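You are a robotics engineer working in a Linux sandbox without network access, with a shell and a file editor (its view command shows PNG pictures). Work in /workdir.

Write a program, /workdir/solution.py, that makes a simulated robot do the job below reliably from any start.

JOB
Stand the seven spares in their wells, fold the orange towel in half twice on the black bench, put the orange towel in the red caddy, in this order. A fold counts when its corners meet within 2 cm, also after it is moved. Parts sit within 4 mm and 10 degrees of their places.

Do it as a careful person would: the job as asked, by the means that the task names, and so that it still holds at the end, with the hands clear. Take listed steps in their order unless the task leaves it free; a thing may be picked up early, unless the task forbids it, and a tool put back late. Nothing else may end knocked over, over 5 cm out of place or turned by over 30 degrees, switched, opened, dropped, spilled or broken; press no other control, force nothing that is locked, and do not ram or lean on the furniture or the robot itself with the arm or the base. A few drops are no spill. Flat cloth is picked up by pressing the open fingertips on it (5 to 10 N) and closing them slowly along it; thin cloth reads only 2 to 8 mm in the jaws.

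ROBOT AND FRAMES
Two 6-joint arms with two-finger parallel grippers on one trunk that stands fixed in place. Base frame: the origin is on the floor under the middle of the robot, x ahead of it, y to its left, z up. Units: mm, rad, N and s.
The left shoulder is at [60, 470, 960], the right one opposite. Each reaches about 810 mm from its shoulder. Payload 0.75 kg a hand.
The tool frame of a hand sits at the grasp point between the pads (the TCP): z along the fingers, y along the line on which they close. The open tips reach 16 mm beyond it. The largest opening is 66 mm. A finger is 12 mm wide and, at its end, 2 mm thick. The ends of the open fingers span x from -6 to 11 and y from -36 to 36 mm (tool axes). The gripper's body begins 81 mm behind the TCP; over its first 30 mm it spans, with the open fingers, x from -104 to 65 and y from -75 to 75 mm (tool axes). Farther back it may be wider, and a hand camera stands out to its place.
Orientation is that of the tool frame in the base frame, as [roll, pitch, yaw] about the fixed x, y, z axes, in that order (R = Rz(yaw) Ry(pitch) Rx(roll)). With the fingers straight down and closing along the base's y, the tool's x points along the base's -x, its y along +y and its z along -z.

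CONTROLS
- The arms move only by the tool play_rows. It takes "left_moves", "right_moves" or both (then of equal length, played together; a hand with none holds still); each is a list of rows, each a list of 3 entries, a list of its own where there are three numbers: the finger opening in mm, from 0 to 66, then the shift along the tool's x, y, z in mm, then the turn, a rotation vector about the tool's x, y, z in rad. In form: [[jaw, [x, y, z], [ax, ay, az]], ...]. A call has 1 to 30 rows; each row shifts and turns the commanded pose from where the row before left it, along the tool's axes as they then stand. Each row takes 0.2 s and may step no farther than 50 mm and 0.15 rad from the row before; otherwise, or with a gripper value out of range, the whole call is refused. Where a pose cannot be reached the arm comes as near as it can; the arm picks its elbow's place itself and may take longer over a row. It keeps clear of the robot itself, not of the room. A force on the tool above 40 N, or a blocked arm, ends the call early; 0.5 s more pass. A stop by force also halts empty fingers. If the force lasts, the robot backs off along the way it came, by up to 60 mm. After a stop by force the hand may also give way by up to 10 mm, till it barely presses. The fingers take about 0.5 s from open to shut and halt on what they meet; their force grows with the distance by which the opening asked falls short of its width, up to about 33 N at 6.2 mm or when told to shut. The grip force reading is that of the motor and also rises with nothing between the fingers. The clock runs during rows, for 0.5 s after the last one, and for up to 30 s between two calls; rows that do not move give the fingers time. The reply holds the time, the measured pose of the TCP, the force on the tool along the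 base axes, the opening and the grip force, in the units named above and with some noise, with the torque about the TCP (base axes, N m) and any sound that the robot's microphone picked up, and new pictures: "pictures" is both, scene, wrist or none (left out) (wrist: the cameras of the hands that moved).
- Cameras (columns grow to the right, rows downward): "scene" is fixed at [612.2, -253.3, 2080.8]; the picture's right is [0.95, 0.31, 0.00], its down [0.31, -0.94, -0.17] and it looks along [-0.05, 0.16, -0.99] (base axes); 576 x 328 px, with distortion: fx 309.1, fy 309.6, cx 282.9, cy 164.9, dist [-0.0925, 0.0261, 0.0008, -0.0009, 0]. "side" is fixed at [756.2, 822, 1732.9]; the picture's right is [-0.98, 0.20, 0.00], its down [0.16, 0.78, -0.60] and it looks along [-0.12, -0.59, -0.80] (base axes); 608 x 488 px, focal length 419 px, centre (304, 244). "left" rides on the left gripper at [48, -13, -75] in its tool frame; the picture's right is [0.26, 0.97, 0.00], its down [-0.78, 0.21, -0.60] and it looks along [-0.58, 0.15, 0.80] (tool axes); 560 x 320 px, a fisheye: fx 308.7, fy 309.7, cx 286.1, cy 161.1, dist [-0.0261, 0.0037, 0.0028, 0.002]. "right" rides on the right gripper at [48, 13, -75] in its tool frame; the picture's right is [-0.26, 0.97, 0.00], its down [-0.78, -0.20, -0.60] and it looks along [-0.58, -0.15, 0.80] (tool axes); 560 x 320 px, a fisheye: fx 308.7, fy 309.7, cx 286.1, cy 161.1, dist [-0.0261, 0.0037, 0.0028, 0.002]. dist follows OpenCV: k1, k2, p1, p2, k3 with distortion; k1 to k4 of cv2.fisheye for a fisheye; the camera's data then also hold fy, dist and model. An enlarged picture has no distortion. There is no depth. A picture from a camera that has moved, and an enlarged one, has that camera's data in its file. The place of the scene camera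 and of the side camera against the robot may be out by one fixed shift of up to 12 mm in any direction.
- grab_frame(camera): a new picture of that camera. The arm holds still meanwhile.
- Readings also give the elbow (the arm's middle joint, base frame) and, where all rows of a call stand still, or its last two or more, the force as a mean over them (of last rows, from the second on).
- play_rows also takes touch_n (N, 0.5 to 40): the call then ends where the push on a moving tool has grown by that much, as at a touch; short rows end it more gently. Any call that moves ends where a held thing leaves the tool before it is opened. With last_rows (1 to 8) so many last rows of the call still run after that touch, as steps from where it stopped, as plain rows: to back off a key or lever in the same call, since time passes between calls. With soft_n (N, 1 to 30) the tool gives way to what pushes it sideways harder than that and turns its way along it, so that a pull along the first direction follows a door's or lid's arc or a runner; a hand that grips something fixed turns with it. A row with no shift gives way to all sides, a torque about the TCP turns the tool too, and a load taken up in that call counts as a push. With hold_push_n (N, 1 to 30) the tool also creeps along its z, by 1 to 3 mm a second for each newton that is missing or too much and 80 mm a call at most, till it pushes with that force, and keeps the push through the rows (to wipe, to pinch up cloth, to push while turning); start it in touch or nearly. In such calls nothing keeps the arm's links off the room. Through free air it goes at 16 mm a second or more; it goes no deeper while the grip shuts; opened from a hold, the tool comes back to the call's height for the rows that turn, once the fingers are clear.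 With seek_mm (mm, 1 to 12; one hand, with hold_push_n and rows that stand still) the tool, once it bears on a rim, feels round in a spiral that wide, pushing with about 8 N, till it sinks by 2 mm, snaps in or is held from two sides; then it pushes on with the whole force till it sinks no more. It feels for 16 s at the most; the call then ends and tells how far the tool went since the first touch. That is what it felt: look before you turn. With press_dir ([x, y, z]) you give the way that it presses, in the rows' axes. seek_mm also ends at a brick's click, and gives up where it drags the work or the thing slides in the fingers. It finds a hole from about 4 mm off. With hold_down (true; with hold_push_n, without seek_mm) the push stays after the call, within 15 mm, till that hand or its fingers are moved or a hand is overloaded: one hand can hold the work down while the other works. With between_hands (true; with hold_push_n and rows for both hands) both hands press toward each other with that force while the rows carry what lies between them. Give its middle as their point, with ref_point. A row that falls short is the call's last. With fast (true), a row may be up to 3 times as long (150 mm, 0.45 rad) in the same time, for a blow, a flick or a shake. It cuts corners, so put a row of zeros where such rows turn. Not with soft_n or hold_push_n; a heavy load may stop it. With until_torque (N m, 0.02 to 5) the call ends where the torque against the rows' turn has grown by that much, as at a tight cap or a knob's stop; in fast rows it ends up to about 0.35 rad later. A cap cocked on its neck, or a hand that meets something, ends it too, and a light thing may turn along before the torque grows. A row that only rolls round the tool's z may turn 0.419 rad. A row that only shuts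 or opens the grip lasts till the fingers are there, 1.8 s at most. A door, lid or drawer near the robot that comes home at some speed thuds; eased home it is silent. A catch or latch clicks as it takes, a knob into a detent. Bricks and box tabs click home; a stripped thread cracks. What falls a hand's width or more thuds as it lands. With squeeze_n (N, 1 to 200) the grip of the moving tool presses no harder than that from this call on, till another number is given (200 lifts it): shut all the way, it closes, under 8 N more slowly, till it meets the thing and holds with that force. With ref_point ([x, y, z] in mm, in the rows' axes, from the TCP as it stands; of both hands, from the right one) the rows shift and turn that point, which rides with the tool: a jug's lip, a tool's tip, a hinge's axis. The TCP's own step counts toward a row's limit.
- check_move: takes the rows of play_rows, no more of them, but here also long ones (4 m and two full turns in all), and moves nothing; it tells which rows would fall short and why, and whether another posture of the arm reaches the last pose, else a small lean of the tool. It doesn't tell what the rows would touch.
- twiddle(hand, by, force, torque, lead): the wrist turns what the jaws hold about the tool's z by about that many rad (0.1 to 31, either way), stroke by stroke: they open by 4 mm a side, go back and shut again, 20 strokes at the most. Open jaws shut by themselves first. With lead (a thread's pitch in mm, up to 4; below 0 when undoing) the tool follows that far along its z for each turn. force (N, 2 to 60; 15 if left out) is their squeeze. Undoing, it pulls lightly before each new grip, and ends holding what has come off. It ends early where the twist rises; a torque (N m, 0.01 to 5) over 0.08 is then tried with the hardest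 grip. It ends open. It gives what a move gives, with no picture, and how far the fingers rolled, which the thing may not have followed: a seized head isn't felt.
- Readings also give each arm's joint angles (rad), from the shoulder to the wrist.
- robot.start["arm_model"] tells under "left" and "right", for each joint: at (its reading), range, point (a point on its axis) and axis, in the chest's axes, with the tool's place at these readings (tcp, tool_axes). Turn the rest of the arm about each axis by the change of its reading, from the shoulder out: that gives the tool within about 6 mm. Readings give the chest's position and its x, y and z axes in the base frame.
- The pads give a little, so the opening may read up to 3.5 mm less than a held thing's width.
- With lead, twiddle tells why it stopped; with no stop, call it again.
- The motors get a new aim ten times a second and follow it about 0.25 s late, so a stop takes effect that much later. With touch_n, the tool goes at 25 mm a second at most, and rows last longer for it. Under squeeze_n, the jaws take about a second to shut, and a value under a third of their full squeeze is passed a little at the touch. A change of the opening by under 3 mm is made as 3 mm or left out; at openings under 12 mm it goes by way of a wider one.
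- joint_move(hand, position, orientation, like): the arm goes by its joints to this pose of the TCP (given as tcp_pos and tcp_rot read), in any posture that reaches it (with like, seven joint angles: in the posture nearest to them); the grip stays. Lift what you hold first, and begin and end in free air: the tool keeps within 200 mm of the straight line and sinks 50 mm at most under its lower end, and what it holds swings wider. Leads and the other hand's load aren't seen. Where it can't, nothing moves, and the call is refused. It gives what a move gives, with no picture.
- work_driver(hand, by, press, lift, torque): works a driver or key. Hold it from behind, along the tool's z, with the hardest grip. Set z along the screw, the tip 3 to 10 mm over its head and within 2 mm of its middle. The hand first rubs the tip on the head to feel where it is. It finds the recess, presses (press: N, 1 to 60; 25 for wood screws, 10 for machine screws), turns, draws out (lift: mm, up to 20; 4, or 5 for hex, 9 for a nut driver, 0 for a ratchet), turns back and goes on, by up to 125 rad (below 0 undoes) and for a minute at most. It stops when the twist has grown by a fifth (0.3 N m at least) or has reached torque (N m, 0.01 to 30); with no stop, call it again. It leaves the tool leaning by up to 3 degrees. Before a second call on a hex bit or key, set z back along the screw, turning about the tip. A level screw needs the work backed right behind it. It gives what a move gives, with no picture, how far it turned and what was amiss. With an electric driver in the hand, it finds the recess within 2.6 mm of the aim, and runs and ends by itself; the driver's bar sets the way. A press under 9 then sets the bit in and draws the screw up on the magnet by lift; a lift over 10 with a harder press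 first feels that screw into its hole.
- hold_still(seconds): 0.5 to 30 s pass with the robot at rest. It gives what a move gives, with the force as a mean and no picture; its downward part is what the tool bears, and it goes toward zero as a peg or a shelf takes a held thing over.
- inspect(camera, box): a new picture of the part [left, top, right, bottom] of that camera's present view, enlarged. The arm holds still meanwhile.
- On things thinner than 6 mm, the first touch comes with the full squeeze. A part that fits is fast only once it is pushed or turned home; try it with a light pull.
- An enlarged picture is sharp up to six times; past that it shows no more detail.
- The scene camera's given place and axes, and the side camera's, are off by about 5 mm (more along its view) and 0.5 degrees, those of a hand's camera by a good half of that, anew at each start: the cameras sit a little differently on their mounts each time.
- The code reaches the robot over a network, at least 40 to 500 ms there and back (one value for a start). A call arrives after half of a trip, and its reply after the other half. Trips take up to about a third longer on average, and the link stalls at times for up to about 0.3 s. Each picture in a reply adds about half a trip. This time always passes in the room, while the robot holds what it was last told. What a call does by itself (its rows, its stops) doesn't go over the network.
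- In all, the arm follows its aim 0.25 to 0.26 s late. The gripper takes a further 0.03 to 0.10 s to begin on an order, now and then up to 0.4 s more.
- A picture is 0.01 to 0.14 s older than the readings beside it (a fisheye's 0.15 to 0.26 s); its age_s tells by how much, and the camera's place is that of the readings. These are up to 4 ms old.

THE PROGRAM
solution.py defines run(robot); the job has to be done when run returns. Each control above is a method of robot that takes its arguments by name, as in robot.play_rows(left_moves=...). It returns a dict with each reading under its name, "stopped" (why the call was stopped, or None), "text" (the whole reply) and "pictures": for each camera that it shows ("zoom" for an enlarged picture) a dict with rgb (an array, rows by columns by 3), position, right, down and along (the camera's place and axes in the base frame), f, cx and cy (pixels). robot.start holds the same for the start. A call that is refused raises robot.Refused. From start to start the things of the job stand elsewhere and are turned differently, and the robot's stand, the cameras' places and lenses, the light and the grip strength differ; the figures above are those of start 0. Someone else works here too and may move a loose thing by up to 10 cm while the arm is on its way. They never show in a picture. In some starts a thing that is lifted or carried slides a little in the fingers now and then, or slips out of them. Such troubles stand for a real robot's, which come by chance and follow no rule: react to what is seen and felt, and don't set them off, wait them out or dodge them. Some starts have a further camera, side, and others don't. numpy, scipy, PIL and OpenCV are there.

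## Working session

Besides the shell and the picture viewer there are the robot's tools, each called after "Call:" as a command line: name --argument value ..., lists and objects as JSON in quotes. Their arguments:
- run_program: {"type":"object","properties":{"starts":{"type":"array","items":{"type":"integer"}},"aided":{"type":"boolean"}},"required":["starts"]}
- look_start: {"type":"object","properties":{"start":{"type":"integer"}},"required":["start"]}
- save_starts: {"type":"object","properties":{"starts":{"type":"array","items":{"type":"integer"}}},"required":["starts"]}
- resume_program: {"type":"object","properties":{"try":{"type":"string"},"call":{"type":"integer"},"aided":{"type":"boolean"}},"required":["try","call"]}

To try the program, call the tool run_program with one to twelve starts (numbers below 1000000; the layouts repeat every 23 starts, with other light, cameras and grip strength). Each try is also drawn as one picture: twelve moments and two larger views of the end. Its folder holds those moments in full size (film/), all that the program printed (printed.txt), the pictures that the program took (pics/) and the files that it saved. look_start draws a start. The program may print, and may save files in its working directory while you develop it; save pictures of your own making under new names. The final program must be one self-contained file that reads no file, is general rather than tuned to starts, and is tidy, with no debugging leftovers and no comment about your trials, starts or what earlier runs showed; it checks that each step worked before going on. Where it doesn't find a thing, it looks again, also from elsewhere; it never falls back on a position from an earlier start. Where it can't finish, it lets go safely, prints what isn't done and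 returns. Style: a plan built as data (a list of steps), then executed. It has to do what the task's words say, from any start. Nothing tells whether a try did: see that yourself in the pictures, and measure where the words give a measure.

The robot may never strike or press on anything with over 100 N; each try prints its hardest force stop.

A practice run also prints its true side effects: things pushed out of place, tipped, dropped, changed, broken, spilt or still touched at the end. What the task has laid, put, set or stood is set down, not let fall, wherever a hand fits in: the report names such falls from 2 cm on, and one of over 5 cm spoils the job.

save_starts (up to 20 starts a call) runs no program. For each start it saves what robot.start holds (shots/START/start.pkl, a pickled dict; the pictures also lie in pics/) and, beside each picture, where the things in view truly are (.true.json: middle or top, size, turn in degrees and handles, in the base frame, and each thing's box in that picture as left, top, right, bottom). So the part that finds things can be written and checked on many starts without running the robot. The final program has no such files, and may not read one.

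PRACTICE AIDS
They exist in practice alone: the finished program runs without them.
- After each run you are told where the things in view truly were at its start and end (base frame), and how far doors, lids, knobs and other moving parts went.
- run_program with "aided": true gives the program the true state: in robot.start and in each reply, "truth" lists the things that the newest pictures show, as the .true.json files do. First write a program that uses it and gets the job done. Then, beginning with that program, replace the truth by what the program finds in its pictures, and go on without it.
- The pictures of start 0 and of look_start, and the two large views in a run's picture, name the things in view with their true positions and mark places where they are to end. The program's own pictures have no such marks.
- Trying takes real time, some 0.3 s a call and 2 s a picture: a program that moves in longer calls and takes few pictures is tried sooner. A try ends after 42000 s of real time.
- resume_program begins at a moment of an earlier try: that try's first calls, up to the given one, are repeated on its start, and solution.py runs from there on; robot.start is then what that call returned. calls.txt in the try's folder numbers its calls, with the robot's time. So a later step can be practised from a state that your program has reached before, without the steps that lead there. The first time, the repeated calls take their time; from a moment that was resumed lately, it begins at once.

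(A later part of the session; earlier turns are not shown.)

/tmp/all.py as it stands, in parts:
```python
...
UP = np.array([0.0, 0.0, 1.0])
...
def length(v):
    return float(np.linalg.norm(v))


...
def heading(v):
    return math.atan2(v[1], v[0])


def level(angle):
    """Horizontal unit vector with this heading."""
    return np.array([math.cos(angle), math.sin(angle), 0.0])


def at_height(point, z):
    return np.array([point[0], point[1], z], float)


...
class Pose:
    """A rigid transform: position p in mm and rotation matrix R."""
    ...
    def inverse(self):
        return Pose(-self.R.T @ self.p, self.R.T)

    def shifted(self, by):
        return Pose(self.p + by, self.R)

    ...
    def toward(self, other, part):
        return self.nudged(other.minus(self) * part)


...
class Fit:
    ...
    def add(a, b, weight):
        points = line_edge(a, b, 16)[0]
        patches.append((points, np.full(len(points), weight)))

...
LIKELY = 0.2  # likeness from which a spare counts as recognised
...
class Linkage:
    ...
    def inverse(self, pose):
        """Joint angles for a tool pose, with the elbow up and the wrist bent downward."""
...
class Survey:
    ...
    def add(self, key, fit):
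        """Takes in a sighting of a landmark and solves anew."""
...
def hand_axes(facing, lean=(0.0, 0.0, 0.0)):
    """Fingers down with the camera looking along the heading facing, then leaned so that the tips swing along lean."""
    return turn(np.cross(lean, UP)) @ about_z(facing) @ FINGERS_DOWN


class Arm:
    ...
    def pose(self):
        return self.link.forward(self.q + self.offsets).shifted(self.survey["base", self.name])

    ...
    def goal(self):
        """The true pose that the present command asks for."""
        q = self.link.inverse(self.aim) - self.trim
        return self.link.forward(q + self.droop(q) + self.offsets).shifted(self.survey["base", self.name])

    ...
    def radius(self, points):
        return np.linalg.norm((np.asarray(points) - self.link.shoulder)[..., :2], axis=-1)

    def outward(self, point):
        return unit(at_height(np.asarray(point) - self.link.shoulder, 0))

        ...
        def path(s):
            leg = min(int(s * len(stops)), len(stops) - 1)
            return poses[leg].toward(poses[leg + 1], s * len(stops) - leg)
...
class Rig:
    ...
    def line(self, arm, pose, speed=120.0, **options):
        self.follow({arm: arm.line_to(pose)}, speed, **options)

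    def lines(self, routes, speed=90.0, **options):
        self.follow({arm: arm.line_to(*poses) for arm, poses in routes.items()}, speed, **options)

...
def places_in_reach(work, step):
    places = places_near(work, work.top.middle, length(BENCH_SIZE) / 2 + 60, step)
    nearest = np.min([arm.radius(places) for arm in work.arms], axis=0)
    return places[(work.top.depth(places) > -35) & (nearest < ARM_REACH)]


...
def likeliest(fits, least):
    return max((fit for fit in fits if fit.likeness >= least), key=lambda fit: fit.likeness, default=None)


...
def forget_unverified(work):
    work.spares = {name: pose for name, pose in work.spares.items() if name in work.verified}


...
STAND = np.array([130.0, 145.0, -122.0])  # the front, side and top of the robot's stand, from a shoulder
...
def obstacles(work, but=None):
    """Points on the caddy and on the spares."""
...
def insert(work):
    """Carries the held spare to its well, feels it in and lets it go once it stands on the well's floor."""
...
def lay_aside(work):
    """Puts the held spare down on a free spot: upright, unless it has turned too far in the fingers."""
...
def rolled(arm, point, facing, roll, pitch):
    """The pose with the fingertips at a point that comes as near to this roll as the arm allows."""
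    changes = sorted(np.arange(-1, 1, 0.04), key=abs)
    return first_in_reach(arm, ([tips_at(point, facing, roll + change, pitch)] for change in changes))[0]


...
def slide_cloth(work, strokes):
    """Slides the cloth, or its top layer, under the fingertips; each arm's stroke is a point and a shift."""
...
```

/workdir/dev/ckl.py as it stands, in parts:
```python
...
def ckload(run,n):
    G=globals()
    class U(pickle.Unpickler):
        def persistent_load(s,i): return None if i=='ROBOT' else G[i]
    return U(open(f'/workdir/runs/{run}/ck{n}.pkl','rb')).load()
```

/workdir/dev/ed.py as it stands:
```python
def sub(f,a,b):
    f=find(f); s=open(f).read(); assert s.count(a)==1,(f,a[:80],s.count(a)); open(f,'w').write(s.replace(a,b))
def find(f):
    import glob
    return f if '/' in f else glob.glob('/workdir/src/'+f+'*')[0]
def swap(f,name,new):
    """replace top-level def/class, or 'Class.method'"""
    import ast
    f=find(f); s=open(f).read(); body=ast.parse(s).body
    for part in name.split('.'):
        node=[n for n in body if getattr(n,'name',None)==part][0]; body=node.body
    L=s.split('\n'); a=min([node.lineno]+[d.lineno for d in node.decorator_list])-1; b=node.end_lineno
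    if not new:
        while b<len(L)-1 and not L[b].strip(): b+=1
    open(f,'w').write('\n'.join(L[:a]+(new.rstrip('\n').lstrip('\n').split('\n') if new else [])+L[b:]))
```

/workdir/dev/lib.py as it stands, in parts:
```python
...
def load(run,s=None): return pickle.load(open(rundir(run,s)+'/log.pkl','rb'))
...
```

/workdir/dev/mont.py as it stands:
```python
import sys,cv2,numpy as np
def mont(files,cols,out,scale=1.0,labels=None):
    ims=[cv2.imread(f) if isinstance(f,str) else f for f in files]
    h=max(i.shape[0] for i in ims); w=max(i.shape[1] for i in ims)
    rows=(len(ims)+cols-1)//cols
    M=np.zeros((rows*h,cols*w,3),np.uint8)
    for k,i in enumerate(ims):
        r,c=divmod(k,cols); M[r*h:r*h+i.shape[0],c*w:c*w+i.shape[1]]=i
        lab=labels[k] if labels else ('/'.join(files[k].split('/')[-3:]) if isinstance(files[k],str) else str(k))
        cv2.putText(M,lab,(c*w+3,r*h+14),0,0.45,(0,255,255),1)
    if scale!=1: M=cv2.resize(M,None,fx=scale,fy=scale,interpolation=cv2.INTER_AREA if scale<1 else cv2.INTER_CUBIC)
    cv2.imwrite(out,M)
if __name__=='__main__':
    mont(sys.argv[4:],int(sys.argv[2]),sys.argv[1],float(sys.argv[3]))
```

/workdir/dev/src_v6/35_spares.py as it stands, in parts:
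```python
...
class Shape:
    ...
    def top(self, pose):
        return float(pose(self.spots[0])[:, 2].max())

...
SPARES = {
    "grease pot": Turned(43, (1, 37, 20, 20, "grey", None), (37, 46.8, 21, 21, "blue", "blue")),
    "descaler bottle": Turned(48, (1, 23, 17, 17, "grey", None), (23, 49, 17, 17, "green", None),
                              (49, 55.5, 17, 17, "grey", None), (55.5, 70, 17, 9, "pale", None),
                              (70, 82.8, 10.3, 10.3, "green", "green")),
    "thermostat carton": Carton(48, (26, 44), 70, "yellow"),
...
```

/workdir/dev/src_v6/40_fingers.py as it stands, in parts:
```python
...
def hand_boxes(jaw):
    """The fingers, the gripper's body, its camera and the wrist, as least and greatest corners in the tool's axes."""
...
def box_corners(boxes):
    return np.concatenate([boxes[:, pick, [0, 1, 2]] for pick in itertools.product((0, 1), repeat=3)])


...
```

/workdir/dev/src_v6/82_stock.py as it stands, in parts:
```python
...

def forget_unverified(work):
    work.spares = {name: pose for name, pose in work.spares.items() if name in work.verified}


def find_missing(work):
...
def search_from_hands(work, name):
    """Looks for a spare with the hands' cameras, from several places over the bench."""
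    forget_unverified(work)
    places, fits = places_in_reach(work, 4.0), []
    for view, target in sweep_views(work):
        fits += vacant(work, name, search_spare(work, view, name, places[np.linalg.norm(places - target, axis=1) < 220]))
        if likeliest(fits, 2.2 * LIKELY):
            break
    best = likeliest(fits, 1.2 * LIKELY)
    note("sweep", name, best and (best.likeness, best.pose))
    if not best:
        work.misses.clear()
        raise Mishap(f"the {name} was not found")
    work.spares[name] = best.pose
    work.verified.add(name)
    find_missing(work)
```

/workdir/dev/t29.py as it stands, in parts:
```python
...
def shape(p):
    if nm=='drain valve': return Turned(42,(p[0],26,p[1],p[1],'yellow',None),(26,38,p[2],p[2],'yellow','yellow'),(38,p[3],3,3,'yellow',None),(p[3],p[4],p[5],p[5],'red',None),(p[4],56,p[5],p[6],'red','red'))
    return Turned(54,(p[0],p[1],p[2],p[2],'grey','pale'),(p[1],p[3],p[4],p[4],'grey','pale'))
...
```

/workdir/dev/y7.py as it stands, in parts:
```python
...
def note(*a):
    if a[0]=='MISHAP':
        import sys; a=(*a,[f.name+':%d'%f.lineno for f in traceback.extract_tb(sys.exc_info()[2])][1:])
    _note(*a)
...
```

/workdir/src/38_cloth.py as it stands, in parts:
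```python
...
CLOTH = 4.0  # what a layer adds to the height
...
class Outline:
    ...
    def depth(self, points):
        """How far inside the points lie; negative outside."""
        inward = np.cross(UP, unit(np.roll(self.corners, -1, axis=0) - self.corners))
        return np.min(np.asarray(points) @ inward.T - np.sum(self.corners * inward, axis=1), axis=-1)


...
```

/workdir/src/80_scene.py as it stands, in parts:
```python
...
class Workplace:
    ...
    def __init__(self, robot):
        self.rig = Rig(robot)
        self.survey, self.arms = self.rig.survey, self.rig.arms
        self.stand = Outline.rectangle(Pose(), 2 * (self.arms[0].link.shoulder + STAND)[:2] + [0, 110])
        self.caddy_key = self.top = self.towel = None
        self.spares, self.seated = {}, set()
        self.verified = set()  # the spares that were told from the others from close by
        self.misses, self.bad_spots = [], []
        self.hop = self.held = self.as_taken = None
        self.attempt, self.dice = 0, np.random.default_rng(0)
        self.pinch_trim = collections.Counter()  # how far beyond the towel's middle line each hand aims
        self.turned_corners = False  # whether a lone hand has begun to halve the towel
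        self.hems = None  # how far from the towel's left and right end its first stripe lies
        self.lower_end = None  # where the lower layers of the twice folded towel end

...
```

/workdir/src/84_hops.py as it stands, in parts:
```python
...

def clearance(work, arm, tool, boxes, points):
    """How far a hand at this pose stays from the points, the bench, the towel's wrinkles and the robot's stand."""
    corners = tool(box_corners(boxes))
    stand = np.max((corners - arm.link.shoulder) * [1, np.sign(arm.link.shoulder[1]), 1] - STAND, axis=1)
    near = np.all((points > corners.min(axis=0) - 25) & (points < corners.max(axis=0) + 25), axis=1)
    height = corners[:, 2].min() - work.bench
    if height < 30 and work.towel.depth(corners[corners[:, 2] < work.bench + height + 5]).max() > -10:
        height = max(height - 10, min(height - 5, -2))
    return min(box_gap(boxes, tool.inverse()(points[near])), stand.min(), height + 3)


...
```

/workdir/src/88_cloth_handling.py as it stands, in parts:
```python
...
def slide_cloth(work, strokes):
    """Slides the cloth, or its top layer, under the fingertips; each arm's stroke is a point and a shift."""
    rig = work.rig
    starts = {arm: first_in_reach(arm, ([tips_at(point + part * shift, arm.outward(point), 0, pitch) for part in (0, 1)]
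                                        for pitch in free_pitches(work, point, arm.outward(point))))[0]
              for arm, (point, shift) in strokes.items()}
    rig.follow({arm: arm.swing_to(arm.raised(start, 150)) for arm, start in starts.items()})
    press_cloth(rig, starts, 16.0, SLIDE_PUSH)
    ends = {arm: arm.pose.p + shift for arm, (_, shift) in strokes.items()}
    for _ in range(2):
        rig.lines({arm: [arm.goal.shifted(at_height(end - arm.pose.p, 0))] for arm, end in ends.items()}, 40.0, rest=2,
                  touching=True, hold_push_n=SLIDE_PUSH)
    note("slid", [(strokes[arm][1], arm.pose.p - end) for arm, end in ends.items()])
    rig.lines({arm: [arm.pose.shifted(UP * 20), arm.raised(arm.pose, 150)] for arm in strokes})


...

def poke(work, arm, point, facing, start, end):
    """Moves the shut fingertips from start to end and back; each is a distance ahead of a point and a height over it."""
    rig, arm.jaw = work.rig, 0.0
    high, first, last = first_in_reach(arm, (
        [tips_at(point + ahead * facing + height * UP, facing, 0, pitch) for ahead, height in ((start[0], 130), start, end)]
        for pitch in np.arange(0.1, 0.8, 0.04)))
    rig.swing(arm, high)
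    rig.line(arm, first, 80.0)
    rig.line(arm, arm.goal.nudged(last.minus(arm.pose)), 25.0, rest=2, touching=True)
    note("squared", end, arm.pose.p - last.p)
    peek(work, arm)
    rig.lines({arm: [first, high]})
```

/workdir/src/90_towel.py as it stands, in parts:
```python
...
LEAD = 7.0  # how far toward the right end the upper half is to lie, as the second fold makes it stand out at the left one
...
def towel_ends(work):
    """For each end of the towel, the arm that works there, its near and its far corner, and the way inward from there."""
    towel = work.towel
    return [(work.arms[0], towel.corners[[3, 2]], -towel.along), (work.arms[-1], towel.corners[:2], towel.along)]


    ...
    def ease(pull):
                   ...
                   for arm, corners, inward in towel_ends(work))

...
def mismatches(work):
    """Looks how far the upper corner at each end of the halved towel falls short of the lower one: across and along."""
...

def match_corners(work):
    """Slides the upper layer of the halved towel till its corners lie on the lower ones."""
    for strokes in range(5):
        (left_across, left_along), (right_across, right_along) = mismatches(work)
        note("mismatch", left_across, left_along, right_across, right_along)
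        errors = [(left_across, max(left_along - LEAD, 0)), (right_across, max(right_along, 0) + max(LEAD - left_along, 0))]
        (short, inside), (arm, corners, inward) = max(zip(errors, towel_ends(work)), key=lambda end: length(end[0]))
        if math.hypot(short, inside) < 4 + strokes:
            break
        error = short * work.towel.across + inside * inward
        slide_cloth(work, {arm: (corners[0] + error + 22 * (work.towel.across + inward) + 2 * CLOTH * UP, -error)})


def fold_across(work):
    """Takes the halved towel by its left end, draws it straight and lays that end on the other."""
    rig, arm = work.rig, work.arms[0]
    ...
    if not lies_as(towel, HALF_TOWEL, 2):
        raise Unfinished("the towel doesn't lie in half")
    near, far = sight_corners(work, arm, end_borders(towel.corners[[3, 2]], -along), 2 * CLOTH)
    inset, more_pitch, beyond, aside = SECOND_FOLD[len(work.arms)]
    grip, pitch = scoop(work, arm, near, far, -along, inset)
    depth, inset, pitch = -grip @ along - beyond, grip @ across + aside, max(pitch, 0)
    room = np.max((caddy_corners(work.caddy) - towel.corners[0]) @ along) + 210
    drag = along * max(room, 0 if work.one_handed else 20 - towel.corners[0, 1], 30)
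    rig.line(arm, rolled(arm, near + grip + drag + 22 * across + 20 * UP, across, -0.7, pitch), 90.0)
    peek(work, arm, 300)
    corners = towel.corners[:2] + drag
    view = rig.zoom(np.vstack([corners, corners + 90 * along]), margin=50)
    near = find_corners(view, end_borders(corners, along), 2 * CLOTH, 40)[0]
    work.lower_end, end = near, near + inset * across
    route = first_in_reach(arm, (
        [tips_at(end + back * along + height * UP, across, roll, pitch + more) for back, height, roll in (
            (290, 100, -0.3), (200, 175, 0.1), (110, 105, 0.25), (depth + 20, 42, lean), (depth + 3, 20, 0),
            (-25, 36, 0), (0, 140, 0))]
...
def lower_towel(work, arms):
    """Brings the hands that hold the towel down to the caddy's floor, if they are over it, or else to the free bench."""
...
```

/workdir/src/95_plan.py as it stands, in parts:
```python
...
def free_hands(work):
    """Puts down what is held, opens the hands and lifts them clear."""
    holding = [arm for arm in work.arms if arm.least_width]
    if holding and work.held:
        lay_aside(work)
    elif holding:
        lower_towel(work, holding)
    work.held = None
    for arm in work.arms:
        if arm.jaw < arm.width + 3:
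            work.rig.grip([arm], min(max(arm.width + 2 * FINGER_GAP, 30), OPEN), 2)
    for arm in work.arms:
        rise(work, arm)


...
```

View /workdir/runs/156_start342/film.png

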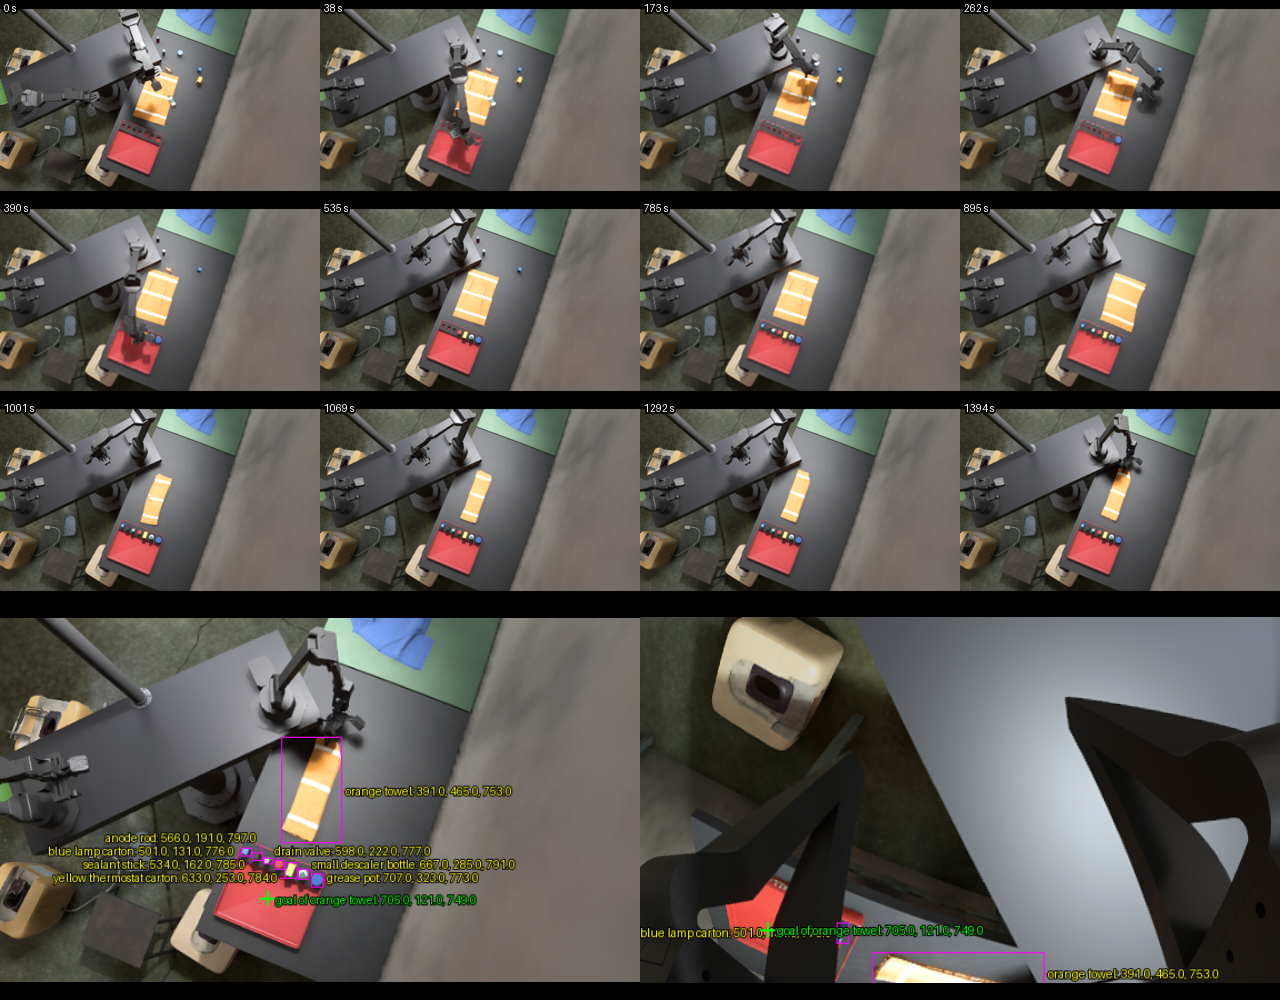

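```bash
cd /workdir; sed -n '255,325p' runs/156_start342/notes.txt | sed 's/  */ /g' | cut -c1-170; sed -n '514,522p' runs/156_start342/calls.txt | cut -c1-400; cat dev/ckl.py
```

```text
[424] towel [461.1 243.7 615.8 438.1 333.2 719.2 181.5 516. ] 394.41 [247.1 251.2] 232.00
[424] TRUE ((457 251 1) (617 454 3) (334 718 1) (175 523 1)) 0.97 gaps (258 252 387 392 483 447)
[429] pressed ([-0.6 -1. 1.3])
[431] slid (([ 87.6 -20.5 -0. ] [-0.1 2.1 0.5]))
[435] towel [505.7 260.7 700.5 428.6 393.9 688.5 215.5 517.6] 394.73 [254.5 246. ] 188.00
[435] TRUE ((503 260 1) (693 430 4) (407 692 1) (218 518 1)) 0.96 gaps (255 257 388 384 443 483)
[435] end scene [216.5 518.6 404. 698.1] [ 1.1 1. 10. 9.5]
[435] end scene [503.8 259.1 700.9 429. ] [-1.9 -1.6 0.4 0.4]
[435] spread 0 True True
[440] pressed ([0.5 0.5 2. ])
[442] slid (([12.1 14. 0. ] [ 1.6 -2.7 0.3]))
[447] pressed ([0.6 1.8 1.1])
[449] slid (([11.8 13.6 0. ] [ 1.6 -9.1 0.4]))
[453] towel [512. 259.2 703.7 431.7 405.7 694.6 222.4 520.7] 393.79 [256.3 251.9] 652.00
[453] TRUE ((511 261 1) (699 435 3) (420 703 1) (229 528 1)) 0.98 gaps (256 259 387 388 451 479)
[453] hems (43.50 59.50)
[453] CHECKPOINT 453 smooth
[455] end left [422.7 704.5] [-1.1 4.8]
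[459] pressed ([0.3 0.4 2.7])
[461] pinched (([-0.1 -8.2 3.2] 4.10))
[471] towel [519.3 250.3 693.7 473.3 292.3 594.9 219.2 537.6] 406.00 [280.5 86.3] 5052.00
[471] TRUE ((521 261 1) (640 488 3) (254 570 27) (244 546 1)) 0.70 gaps (256 26 395 397 408 400)
[474] end left [645. 487.1] [3.5 2.8]
[480] pressed ([ 0.7 -0.1 2.3])
[482] pinched (([ 4.7 14.7 0.2] 3.10))
[493] towel [523.3 234.9 603.3 343.5 335.3 619.4 235.9 533.5] 399.57 [132.9 131.1] 932.00
[493] TRUE ((529 272 0) (528 256 6) (250 519 8) (244 546 1)) 0.50 gaps (16 28 383 395 373 406)
[493] CHECKPOINT 493 268s
[493] STEP match the halved towel's corners
[495] towel [523.6 235.6 603.3 343.1 335.2 619.6 235.8 533.4] 399.67 [132.1 131.4] 884.00
[495] TRUE ((529 272 0) (528 256 6) (250 519 8) (244 546 1)) 0.50 gaps (16 28 383 395 373 406)
[495] end scene [231.4 532.3] [-4.4 -1.2]
[495] uncovered 16.50 4.19 0.42
[495] end scene [531.3 251.2] [ 7.7 15.7]
[495] uncovered 11.00 1.36 0.39
[495] REL true [-14. 24. -12. -11.] seen [14. 18. 0. 3.]
[495] mismatch 13.50 18.12 0.00 3.12
[500] pressed ([-0.1 -0.5 2.9])
[502] slid (([-17.4 -1.4 0. ] [ 0.9 0.4 -0.9]))
[506] towel [531.6 248. 605.7 346.7 325.1 617.3 227.7 526.1] 400.91 [122.7 133.2] 40.00
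[506] TRUE ((527 272 1) (526 256 6) (235 520 8) (241 546 1)) 0.51 gaps (16 27 393 396 383 407)
[506] end scene [231.7 520.7] [ 4. -5.4]
[506] uncovered 3.50 4.89 0.20
[506] end scene [530.8 250.1] [-0.8 2.1]
[506] uncovered 16.00 1.40 0.38
[506] REL true [-23. 13. -12. -10.] seen [0. 9. 0. 3.]
[506] mismatch 0.50 9.38 0.00 3.12
[506] CHECKPOINT 506 34s
[506] STEP fold the towel in half across
[508] towel [531.7 248.2 606. 346.6 325.5 617.3 227.6 526.2] 400.90 [122.6 133.4] 44.00
[508] TRUE ((527 272 1) (526 256 6) (235 520 8) (241 546 1)) 0.51 gaps (16 27 393 396 383 407)
[510] end left [220.9 528.4 334.2 619.1] [-6.7 2.2 8.7 1.9]
[514] scoop down [ 1.2 0.3 -2.5]
[515] entered [0.1 1.7 0. ]
[516] scoop in [-10.3 4.7 -0.7]
[517] dragged 3
[518] clamped [-0.5 0.3 1.7] 4.80
[519] STOPPED the arm did not follow (4.80)
[519] MISHAP fold the towel in half across the arm did not follow (fold_across:2679 line:1392 follow:1386 play:1361)
[524] towel [509. 264.1 593.1 351.6 315.1 632.8 212.8 556.4] 405.79 [121.3 126.4] 68.00
[524] TRUE ((500 280 1) (499 267 8) (223 544 8) (223 567 1)) 0.50 gaps (13 23 391 399 383 408)
[526] end left [204.8 559.4 325.3 631.1] [-8. 2.9 10.1 -1.7]
[530] scoop down [ 0.3 1.7 -3.6]
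[531] entered [ 0.5 2.3 -0.2]
[532] scoop in [-6.4 4.5 -0.6]
[533] dragged 2.29
[534] clamped [-1.9 0.6 1.5] 4.80
[535] STOPPED the arm did not follow (4.80)
[535] MISHAP fold the towel in half across the arm did not follow (fold_across:2679 line:1392 follow:1386 play:1361)
[540] towel [509. 264.1 593.1 351.5 317.1 631. 212.7 556.5] 404.57 [121.2 126.5] 280.00
[540] TRUE ((500 280 1) (499 267 8) (223 544 6) (222 566 1)) 0.49 gaps (13 22 391 399 383 408)
514 1048.6 s play_rows
515 1050.8 s play_rows
516 1053.7 s play_rows
517 1054.0 s grab_frame
518 1057.0 s play_rows
519 1058.7 s play_rows
520 1060.3 s play_rows
521 1062.9 s play_rows
522 1068.8 s play_rows
from lib import *
import types
def ckload(run,n):
    G=globals()
    class U(pickle.Unpickler):
        def persistent_load(s,i): return None if i=='ROBOT' else G[i]
    return U(open(f'/workdir/runs/{run}/ck{n}.pkl','rb')).load()
```

```bash
cd /workdir/dev; sed -n 1,40p lib.py; cat > t105.py <<'E'
from ckl import *
L=load('156',342)
for i in (517,518,519,520):
    nm,k,o=L[i][:3]; print(i,nm,o.get('text','')[:900].replace('\n',' | ')); print()
E
python3 t105.py
```

```text
import glob,pickle,json,sys,os
sys.path.insert(0,'/workdir/dev')
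for _f in sorted(glob.glob('/workdir/src/*.py')): exec(compile(open(_f).read(),_f,'exec'))
from mont import mont
np.set_printoptions(precision=2,suppress=True,linewidth=170)
def dec(p):
    p=dict(p)
    if p['rgb'].ndim<3: p['rgb']=cv2.imdecode(p['rgb'],1)[...,::-1]
    return p
def rundir(run,s=None): return glob.glob(f'/workdir/runs/{int(run):03d}_'+('*' if s is None else f'start{s}'))[0]
def load(run,s=None): return pickle.load(open(rundir(run,s)+'/log.pkl','rb'))
def wr(n,rgb): cv2.imwrite('/workdir/view/'+n,np.ascontiguousarray(rgb[...,::-1]) if rgb.ndim==3 else rgb)
def rpose(d,h): return Pose(d[h+'_tcp_pos'],Rotation.from_euler('xyz',d[h+'_tcp_rot']).as_matrix())
def truths(L):
    T={}
    for n,k,o in L[:6]:
        for t in o.get('truth',[]): T.setdefault(t['name']+('T' if 'top' in t else ''),t)
    return T
def tcaddy(T):
    c=T['red caddyT']; return Pose(c['top'],about_z(np.radians(c['yaw']+90)))*Pose([0,36,-4])
def draw(v,P,col=(0,255,0),im=None,sc=1):
    if im is None: im=cv2.resize(v.rgb[...,::-1],None,fx=sc,fy=sc,interpolation=cv2.INTER_CUBIC)
    for p in v.pixels(P):
        q=np.round((p+.5)*sc-.5).astype(int)
        if 0<=q[0]<im.shape[1] and 0<=q[1]<im.shape[0]: im[q[1]:q[1]+1+(sc<2),q[0]:q[0]+1+(sc<2)]=col
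    return im
def note(*a): print(*a)
TN={'grease pot':'grease pot','descaler bottle':'small descaler bottle','thermostat carton':'yellow thermostat carton','drain valve':'drain valve','anode rod':'anode rod','sealant stick':'sealant stick','lamp carton':'blue lamp carton'}
def tspare(T,n):
    t=T[TN[n]]; return Pose(t['centre'][:2]+[t['foot_top_z'][0]],about_z(np.radians(t['yaw']+90)))
def lview(o):
    v=View(dec(list(o['pictures'].values())[0])); v.pose=Pose(*o['vpose']); v.source=(o['arm'] or 'scene',None,None)
    if o['arm']: v.hidden=finger_shade(v,Pose(*o['tool']).inverse()*v.pose,o['width'],2.5)
    return v
def shot(s):
    T={}
    for c in('scene','side','left','right'):
        f=f'/workdir/shots/{s}/pics/000_{c}.true.json'
        if os.path.exists(f):
            for t in json.load(open(f))['things']: T.setdefault(t['name']+('T' if 'top' in t else ''),t)
517 grab_frame taken

518 play_rows clock: 1057.0 | left_tcp_pos: [272.7, 541.0, 774.7] | left_tcp_rot: [-2.325, 0.044, -2.399] | left_contact_force: [0.0, 1.5, -0.2] | left_mean force: [0.08, 1.54, 0.54] | left_ft_torque: [-0.08, -0.08, -0.04] | left_width: 4.8 | left_grasp_force: 21.5 | left_joint angles: [-1.009, 0.419, 0.0, 2.623, 1.257, 0.845, -1.503] | left_elbow: [153.9, 618.9, 1209.9] | right_tcp_pos: [88.0, -242.6, 1028.3] | right_tcp_rot: [-3.14, -0.005, -1.687] | right_contact_force: [0.8, 0.4, -0.2] | right_mean force: [0.14, -0.25, 0.13] | right_ft_torque: [-0.02, 0.03, 0.0] | right_width: 66.0 | right_grasp_force: 0.2 | right_joint angles: [1.45, -0.421, 0.0, 2.091, -0.002, 1.477, -0.005] | right_elbow: [51.9, -537.9, 1258.1] | left joints allow a turn about the tool's z of: [0.349, 0.0] | chest position: [-0.2, -0.0, 960.2] | chest axes: [[1.0, 0.0, 0.0], [0.0, 1.0, 0.0], [0.0, 0.0, 1.0]]

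519 play_rows clock: 1058.7 | left_tcp_pos: [250.2, 566.2, 778.1] | left_tcp_rot: [-2.342, 0.042, -2.409] | left_contact_force: [1.0, -1.1, -0.7] | left_ft_torque: [0.01, -0.03, 0.04] | left_width: 4.8 | left_grasp_force: 21.5 | left_joint angles: [-1.143, 0.398, 0.0, 2.587, 1.07, 0.866, -1.436] | left_elbow: [131.0, 625.8, 1213.9] | left hand out of reach, approached as far as the arm can: row 4 (row 4: the arm would meet the robot's body; short by 18.0 mm and 0.017 rad) | right_tcp_pos: [88.0, -242.6, 1028.3] | right_tcp_rot: [-3.14, -0.005, -1.687] | right_contact_force: [-0.3, 0.0, 0.3] | right_ft_torque: [-0.04, 0.0, 0.02] | right_width: 66.0 | right_grasp_force: 0.1 | right_joint angles: [1.45, -0.421, 0.0, 2.091, -0.002, 1.477, -0.005] | right_elbow: [51.9, -537.9, 1258.1] | left joints allow a turn about the tool's z of: [0.0, -0.175] | chest position: [-0.2, -0.0, 960.2] | chest axes: [[1.0, 0.0, 0.0], [0.0, 1.0, 0.0], [0.0, 0.0, 1

520 play_rows clock: 1060.3 | left_tcp_pos: [250.3, 566.6, 778.0] | left_tcp_rot: [-2.344, 0.04, -2.405] | left_contact_force: [0.6, -1.0, -1.7] | left_mean force: [0.42, -0.5, -1.89] | left_ft_torque: [0.0, -0.01, -0.02] | left_width: 29.8 | left_grasp_force: 0.1 | left_joint angles: [-1.143, 0.398, 0.0, 2.585, 1.068, 0.866, -1.431] | left_elbow: [131.0, 625.8, 1213.9] | right_tcp_pos: [88.0, -242.6, 1028.3] | right_tcp_rot: [-3.14, -0.005, -1.687] | right_contact_force: [0.6, -0.1, -0.4] | right_mean force: [0.18, 0.18, -0.06] | right_ft_torque: [-0.02, 0.04, 0.02] | right_width: 66.0 | right_grasp_force: 0.1 | right_joint angles: [1.45, -0.421, 0.0, 2.091, -0.002, 1.477, -0.005] | right_elbow: [51.9, -537.9, 1258.1] | left joints allow a turn about the tool's z of: [0.0, -0.175] | chest position: [-0.2, -0.0, 960.2] | chest axes: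 [[1.0, 0.0, 0.0], [0.0, 1.0, 0.0], [0.0, 0.0, 1.0]]
```

```bash
cd /workdir; cp -r src dev/src_v7; cat > /tmp/e.py <<'E'
import sys; sys.path.insert(0,'/workdir/dev')
from ed import *
sub('82','''    forget_unverified(work)
    places, fits = places_in_reach(work, 4.0), []
''','''    forget_unverified(work)
    work.verified.add(name)
    places, fits = places_in_reach(work, 4.0), []
''')
sub('82','best = likeliest(fits, 1.2 * LIKELY)','best = likeliest(fits, max(1.2 - 0.1 * work.attempt, 0.8) * LIKELY)')
sub('82','''    work.spares[name] = best.pose
    work.verified.add(name)
''','''    work.spares[name] = best.pose
''')
sub('88','''    for _ in range(2):
        rig.lines({arm: [arm.goal.shifted(at_height(end - arm.pose.p, 0))] for arm, end in ends.items()}, 40.0, rest=2,
''','''    for gain in (1, 2):
        rig.lines({arm: [arm.goal.shifted(gain * at_height(end - arm.pose.p, 0))] for arm, end in ends.items()}, 40.0, rest=2,
''')
swap('90','match_corners','''
def match_corners(work):
    """Slides the upper layer of the halved towel till its corners lie on the lower ones."""
    lead = LEAD
    for strokes in range(5):
        (left_across, left_along), (right_across, right_along) = mismatches(work)
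        note("mismatch", left_across, left_along, right_across, right_along)
        errors = [(left_across, max(left_along - LEAD, 0)), (right_across, max(right_along, lead * (left_along < LEAD - 1)))]
        end = int(length(errors[1]) > length(errors[0]))
        (short, inside), (arm, corners, inward) = errors[end], towel_ends(work)[end]
        if math.hypot(short, inside) < 5 + strokes:
            break
        error, lead = short * work.towel.across + inside * inward, lead * (1 - end)
        slide_cloth(work, {arm: (corners[0] + error + 22 * (work.towel.across + inward) + 2 * CLOTH * UP, -error)})
''')
sub('84','''def clearance(work, arm, tool, boxes, points):''','''def stand_gap(arm, points):
    """How far these points stay from the robot's stand, on this arm's side."""
    return np.max((points - arm.link.shoulder) * [1, np.sign(arm.link.shoulder[1]), 1] - STAND, axis=1).min()


def clearance(work, arm, tool, boxes, points):''')
sub('84','''    stand = np.max((corners - arm.link.shoulder) * [1, np.sign(arm.link.shoulder[1]), 1] - STAND, axis=1)
''','')
sub('84','stand.min(), height + 3)','stand_gap(arm, corners), height + 3)')
sub('90','''    rig.line(arm, rolled(arm, near + grip + drag + 22 * across + 20 * UP, across, -0.7, pitch), 90.0)
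''','''    haul(rig, arm, rolled(arm, near + grip + drag + 22 * across + 20 * UP, across, -0.7, pitch))
''')
sub('88','''def poke(work''','''def haul(rig, arm, goal):
    """Draws the held cloth along the bench to a pose, lifted as far as the hand needs to pass the robot's stand."""
    sweep = np.concatenate([arm.goal.toward(goal, part)(box_corners(hand_boxes(0))) for part in np.linspace(0, 1, 9)])
    lift = UP * next((height for height in range(0, 90, 10) if stand_gap(arm, sweep + height * UP) > 15), 90)
    rig.lines({arm: [arm.goal.shifted(lift), goal.shifted(lift)]})


def poke(work''')
sub('95','''    if holding and work.held:
        lay_aside(work)
    elif holding:
        lower_towel(work, holding)
''','''    if holding and work.held:
        lay_aside(work)
    elif holding:
        with contextlib.suppress(Mishap):
            lower_towel(work, holding)
''')
sub('80','''        self.hems = None  #''','''        self.hems = [45.0, 60.0]  #''')
E
python3 /tmp/e.py; grep -h "hems" runs/15[0-6]*/notes.txt | tail -12; cat src/40_fingers.py; cd dev; cat > t106.py <<'E'
from ckl import *
w=ckload('156_start342',506); arm=w.arms[0]; t=w.towel
for p in ([272.7, 541.0, 774.7],[250.2, 566.2, 778.1]):
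    P=Pose(p,Rotation.from_euler('xyz',[-2.325, 0.044, -2.399]).as_matrix())
    print(stand_gap(arm,P(box_corners(hand_boxes(0)))))
E
python3 t106.py; grep -n "CHECKPOINT\|MISHAP\|found desc" ../runs/156_start343/notes.txt | head -8 | cut -c1-150;  grep -n "CHECKPOINT\|MISHAP\|found desc" ../runs/156_start389/notes.txt | head -8 | cut -c1-150
```

```text
[337] hems (41.00 61.00)
[325] hems (41.00 60.50)
[483] hems (43.00 61.00)
[574] hems (42.50 62.00)
[500] hems (43.50 60.50)
[538] hems (43.00 63.00)
[526] hems (42.50 63.00)
[523] hems (44.50 61.00)
[505] hems (44.00 60.50)
[541] hems (44.00 60.50)
[528] hems (43.50 61.00)
[453] hems (43.50 59.50)
# ---------------------------------------------------------------- the gripper's shape

FINGER_SECTIONS = np.array([  # z, least x, greatest x, thickness; tool axes
    [16.5, -5, 5, 2], [2, -6, 10, 6], [-13, -8, 14.5, 11], [-28, -10, 18.5, 17],
    [-43, -12, 23, 23], [-49, -13, 29, 24], [-57, -14, 31, 24], [-66, -15, 28, 24], [-81, -17, 28, 24]])


def finger_shade(view, camera, width, margin):
    """Mask of the pixels that the fingers hide; camera is the camera's pose in the tool's axes."""
    mask, to_camera = np.zeros(view.rgb.shape[:2], np.uint8), camera.inverse()
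    for side in (-1, 1):
        rings = [[(x, side * (width / 2 + y), z) for x in (low, high) for y in (0, thick)]
                 for z, low, high, thick in FINGER_SECTIONS]
        for near, far in zip(rings, rings[1:]):
            pixels = np.clip(view.lens(to_camera(near + far)), -8000, 8000)
            cv2.fillConvexPoly(mask, cv2.convexHull(np.round(pixels).astype(np.int32)), 1)
    size = 2 * int(round(margin * view.focal[0] / 100)) + 1
    return cv2.dilate(mask, cv2.getStructuringElement(cv2.MORPH_ELLIPSE, (size, size)))


def hand_boxes(jaw):
    """The fingers, the gripper's body, its camera and the wrist, as least and greatest corners in the tool's axes."""
    boxes = [((-104, -75, -115), (65, 75, -81)), ((25, -35, -90), (66, 35, -62)), ((-70, -70, -270), (70, 70, -115))]
    sections = np.column_stack([np.interp(np.arange(0, 8.1, 0.5), np.arange(9), column) for column in FINGER_SECTIONS.T])
    for near, far in zip(sections, sections[1:]):
        _, low, high, thick = (near + far) / 2
        for y in (jaw / 2, -jaw / 2 - thick):
            boxes.append(((low, y, far[0]), (high, y + thick, near[0])))
    return np.array(boxes, float)


def box_corners(boxes):
    return np.concatenate([boxes[:, pick, [0, 1, 2]] for pick in itertools.product((0, 1), repeat=3)])


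def box_gap(boxes, points):
    """The least distance of these points from the boxes; negative where one is inside."""
    if len(points) == 0:
        return np.inf
    beyond = np.maximum(boxes[:, 0] - points[:, None], points[:, None] - boxes[:, 1])
    return float(np.min(np.linalg.norm(np.maximum(beyond, 0), axis=2) + np.minimum(beyond.max(axis=2), 0)))


-36.60996282519295
-35.48560048961939
2:[3] CHECKPOINT 3 14s
5:[6] CHECKPOINT 6 20s
19:[21] CHECKPOINT 21 37s
23:[32] found descaler bottle (0.53 [ 841.8 -393.3  741.1][-0.2  0.1  0. ])
69:[94] CHECKPOINT 94 242s
72:[100] MISHAP stand the descaler bottle in its well no hand can get at the descaler bottle (seat_spare:2242 give_up_place:1716)
74:[113] found descaler bottle (0.37 [ 841.8 -393.3  741.1][-0.2  0.1  0. ])
80:[113] MISHAP stand the descaler bottle in its well no hand can get at the descaler bottle (seat_spare:2242 give_up_place:1716)
2:[3] CHECKPOINT 3 19s
5:[6] CHECKPOINT 6 17s
19:[21] CHECKPOINT 21 36s
23:[38] found descaler bottle (0.51 [ 842.3 -402.   742.5][-0.2  0.1  0. ])
59:[94] CHECKPOINT 94 184s
62:[103] MISHAP stand the descaler bottle in its well no hand can get at the descaler bottle (seat_spare:2242 give_up_place:1716)
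64:[123] found descaler bottle (0.36 [ 842.3 -402.   742.5][-0.2  0.1  0. ])
70:[123] MISHAP stand the descaler bottle in its well no hand can get at the descaler bottle (seat_spare:2242 give_up_place:1716)
```

```bash
cd /workdir; sed -i 's/self.hems = \[45.0, 60.0\]/self.hems = [43.0, 61.0]/' src/80_scene.py; grep -n "descaler\|grease pot\"" -A2 src/35_spares.py | head -20; cd dev; cat > t107.py <<'E'
from ckl import *
w=ckload('156_start343',94); arm=w.arms[0]; name='descaler bottle'; shape=SPARES[name]; P=w.spares[name]
print(arm.name,P.p,arm.radius(P.p),arm.link.span,arm.link.hand,arm.link.limits,w.bench,shape.height,shape.grip_height)
print({n:np.round(p.p) for n,p in w.spares.items()}, w.top.depth(P.p))
pts=obstacles(w,name); b=heading(arm.outward(P.p))
for h,short in((shape.height-8,0),(shape.height-8,9),(shape.height-7,12),(shape.height-5,12)):
  for pitch in (50,55,60,65,70,75,80):
    tool=Pose(P.p+UP*h,hand_axes(b,level(b)*np.radians(pitch)))*Pose(-UP*short)
    q=arm.link.inverse(tool); st=arm.link.span-length(tool.p-arm.link.hand*tool.R[:,2]-arm.link.shoulder)
    print(h,short,pitch,'ease %.3f stretch %.1f q4 %.2f clear %.1f'%(arm.ease(tool),st,q[4],clearance(w,arm,tool,hand_boxes(40),pts)),q)
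E
python3 t107.py
```

```text
135:    "grease pot": Turned(43, (1, 37, 20, 20, "grey", None), (37, 46.8, 21, 21, "blue", "blue")),
136:    "descaler bottle": Turned(48, (1, 23, 17, 17, "grey", None), (23, 49, 17, 17, "green", None),
137-                              (49, 55.5, 17, 17, "grey", None), (55.5, 70, 17, 9, "pale", None),
138-                              (70, 82.8, 10.3, 10.3, "green", "green")),
right [ 841.75 -393.49  741.06] 785.4870674272329 605.9255124381054 199.7361535615681 [[-3.05  3.05]
 [-1.82  1.22]
 [ 0.03  3.11]
 [-3.05  3.05]
 [-1.83  2.2 ]
 [-3.05  3.05]] 741.6313878932477 82.8 48
{'grease pot': array([  335., -1004.,   746.]), 'descaler bottle': array([ 842., -393.,  741.]), 'thermostat carton': array([ 712., -601.,  741.]), 'drain valve': array([ 630., -460.,  742.]), 'anode rod': array([ 540., -408.,  742.]), 'sealant stick': array([ 797., -589.,  741.]), 'lamp carton': array([ 544., -488.,  742.])} 42.279231920979385
74.8 0 50 ease -0.347 stretch -26.7 q4 0.59 clear 61.8 [ 0.1   1.32  0.36  0.    0.59 -0.  ]
74.8 0 55 ease -0.246 stretch -16.6 q4 0.48 clear 58.7 [ 0.1   1.34  0.36  0.    0.48 -0.  ]
74.8 0 60 ease -0.265 stretch -8.2 q4 0.37 clear 48.7 [ 0.1   1.37  0.36 -0.    0.37  0.  ]
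74.8 0 65 ease -0.291 stretch -1.5 q4 0.26 clear 33.7 [ 0.1   1.39  0.36 -0.    0.26  0.  ]
74.8 0 70 ease -0.295 stretch 3.4 q4 0.12 clear 18.0 [ 0.1   1.4   0.41 -0.    0.12  0.  ]
74.8 0 75 ease -1.242 stretch 6.2 q4 0.04 clear 1.4 [ 0.1   1.39  0.48 -3.14  0.04  3.14]
74.8 0 80 ease -1.242 stretch 7.1 q4 0.16 clear -15.9 [0.1  1.41 0.5  3.14 0.16 3.14]
74.8 9 50 ease -0.277 stretch -19.7 q4 0.60 clear 67.6 [ 0.1   1.31  0.36 -0.    0.6   0.  ]
74.8 9 55 ease -0.232 stretch -9.1 q4 0.49 clear 62.7 [ 0.1   1.33  0.36  0.    0.49 -0.  ]
74.8 9 60 ease -0.258 stretch -0.1 q4 0.38 clear 48.7 [ 0.1   1.36  0.36 -0.    0.38  0.  ]
74.8 9 65 ease -0.216 stretch 7.0 q4 0.19 clear 33.7 [ 0.1   1.32  0.5  -0.    0.19  0.  ]
74.8 9 70 ease -0.197 stretch 12.1 q4 0.02 clear 15.6 [ 0.1   1.3   0.6  -0.    0.02  0.  ]
74.8 9 75 ease -1.242 stretch 15.2 q4 0.12 clear 1.4 [ 0.1   1.31  0.64 -3.14  0.12  3.14]
74.8 9 80 ease -1.242 stretch 16.1 q4 0.24 clear -15.9 [ 0.1   1.33  0.66 -3.14  0.24  3.14]
75.8 12 50 ease -0.254 stretch -17.4 q4 0.60 clear 70.6 [0.1  1.31 0.36 0.   0.6  0.  ]
75.8 12 55 ease -0.228 stretch -6.5 q4 0.49 clear 63.5 [0.1  1.33 0.36 0.   0.49 0.  ]
75.8 12 60 ease -0.242 stretch 2.7 q4 0.37 clear 49.5 [ 0.1   1.34  0.38 -0.    0.37  0.  ]
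75.8 12 65 ease -0.184 stretch 9.9 q4 0.16 clear 34.6 [ 0.1   1.29  0.56 -0.    0.16  0.  ]
75.8 12 70 ease -0.197 stretch 15.2 q4 0.00 clear 14.7 [ 0.1   1.27  0.64 -0.    0.    0.  ]
75.8 12 75 ease -1.242 stretch 18.3 q4 0.14 clear 0.3 [ 0.1   1.28  0.69 -3.14  0.14  3.14]
75.8 12 80 ease -1.242 stretch 19.3 q4 0.26 clear -15.0 [ 0.1   1.31  0.7  -3.14  0.26  3.14]
77.8 12 50 ease -0.254 stretch -17.4 q4 0.61 clear 72.6 [0.1  1.3  0.36 0.   0.61 0.  ]
77.8 12 55 ease -0.225 stretch -6.4 q4 0.50 clear 65.2 [0.1  1.33 0.36 0.   0.5  0.  ]
77.8 12 60 ease -0.237 stretch 2.8 q4 0.37 clear 51.3 [ 0.1   1.34  0.39 -0.    0.37  0.  ]
77.8 12 65 ease -0.179 stretch 10.1 q4 0.17 clear 36.4 [ 0.1   1.28  0.56 -0.    0.17  0.  ]
77.8 12 70 ease -0.196 stretch 15.4 q4 0.00 clear 16.2 [ 0.1   1.27  0.65 -0.    0.    0.  ]
77.8 12 75 ease -1.242 stretch 18.6 q4 0.14 clear 2.2 [ 0.1   1.28  0.69 -3.14  0.14  3.14]
77.8 12 80 ease -1.242 stretch 19.6 q4 0.26 clear -13.0 [ 0.1   1.3   0.71 -3.14  0.26  3.14]
```

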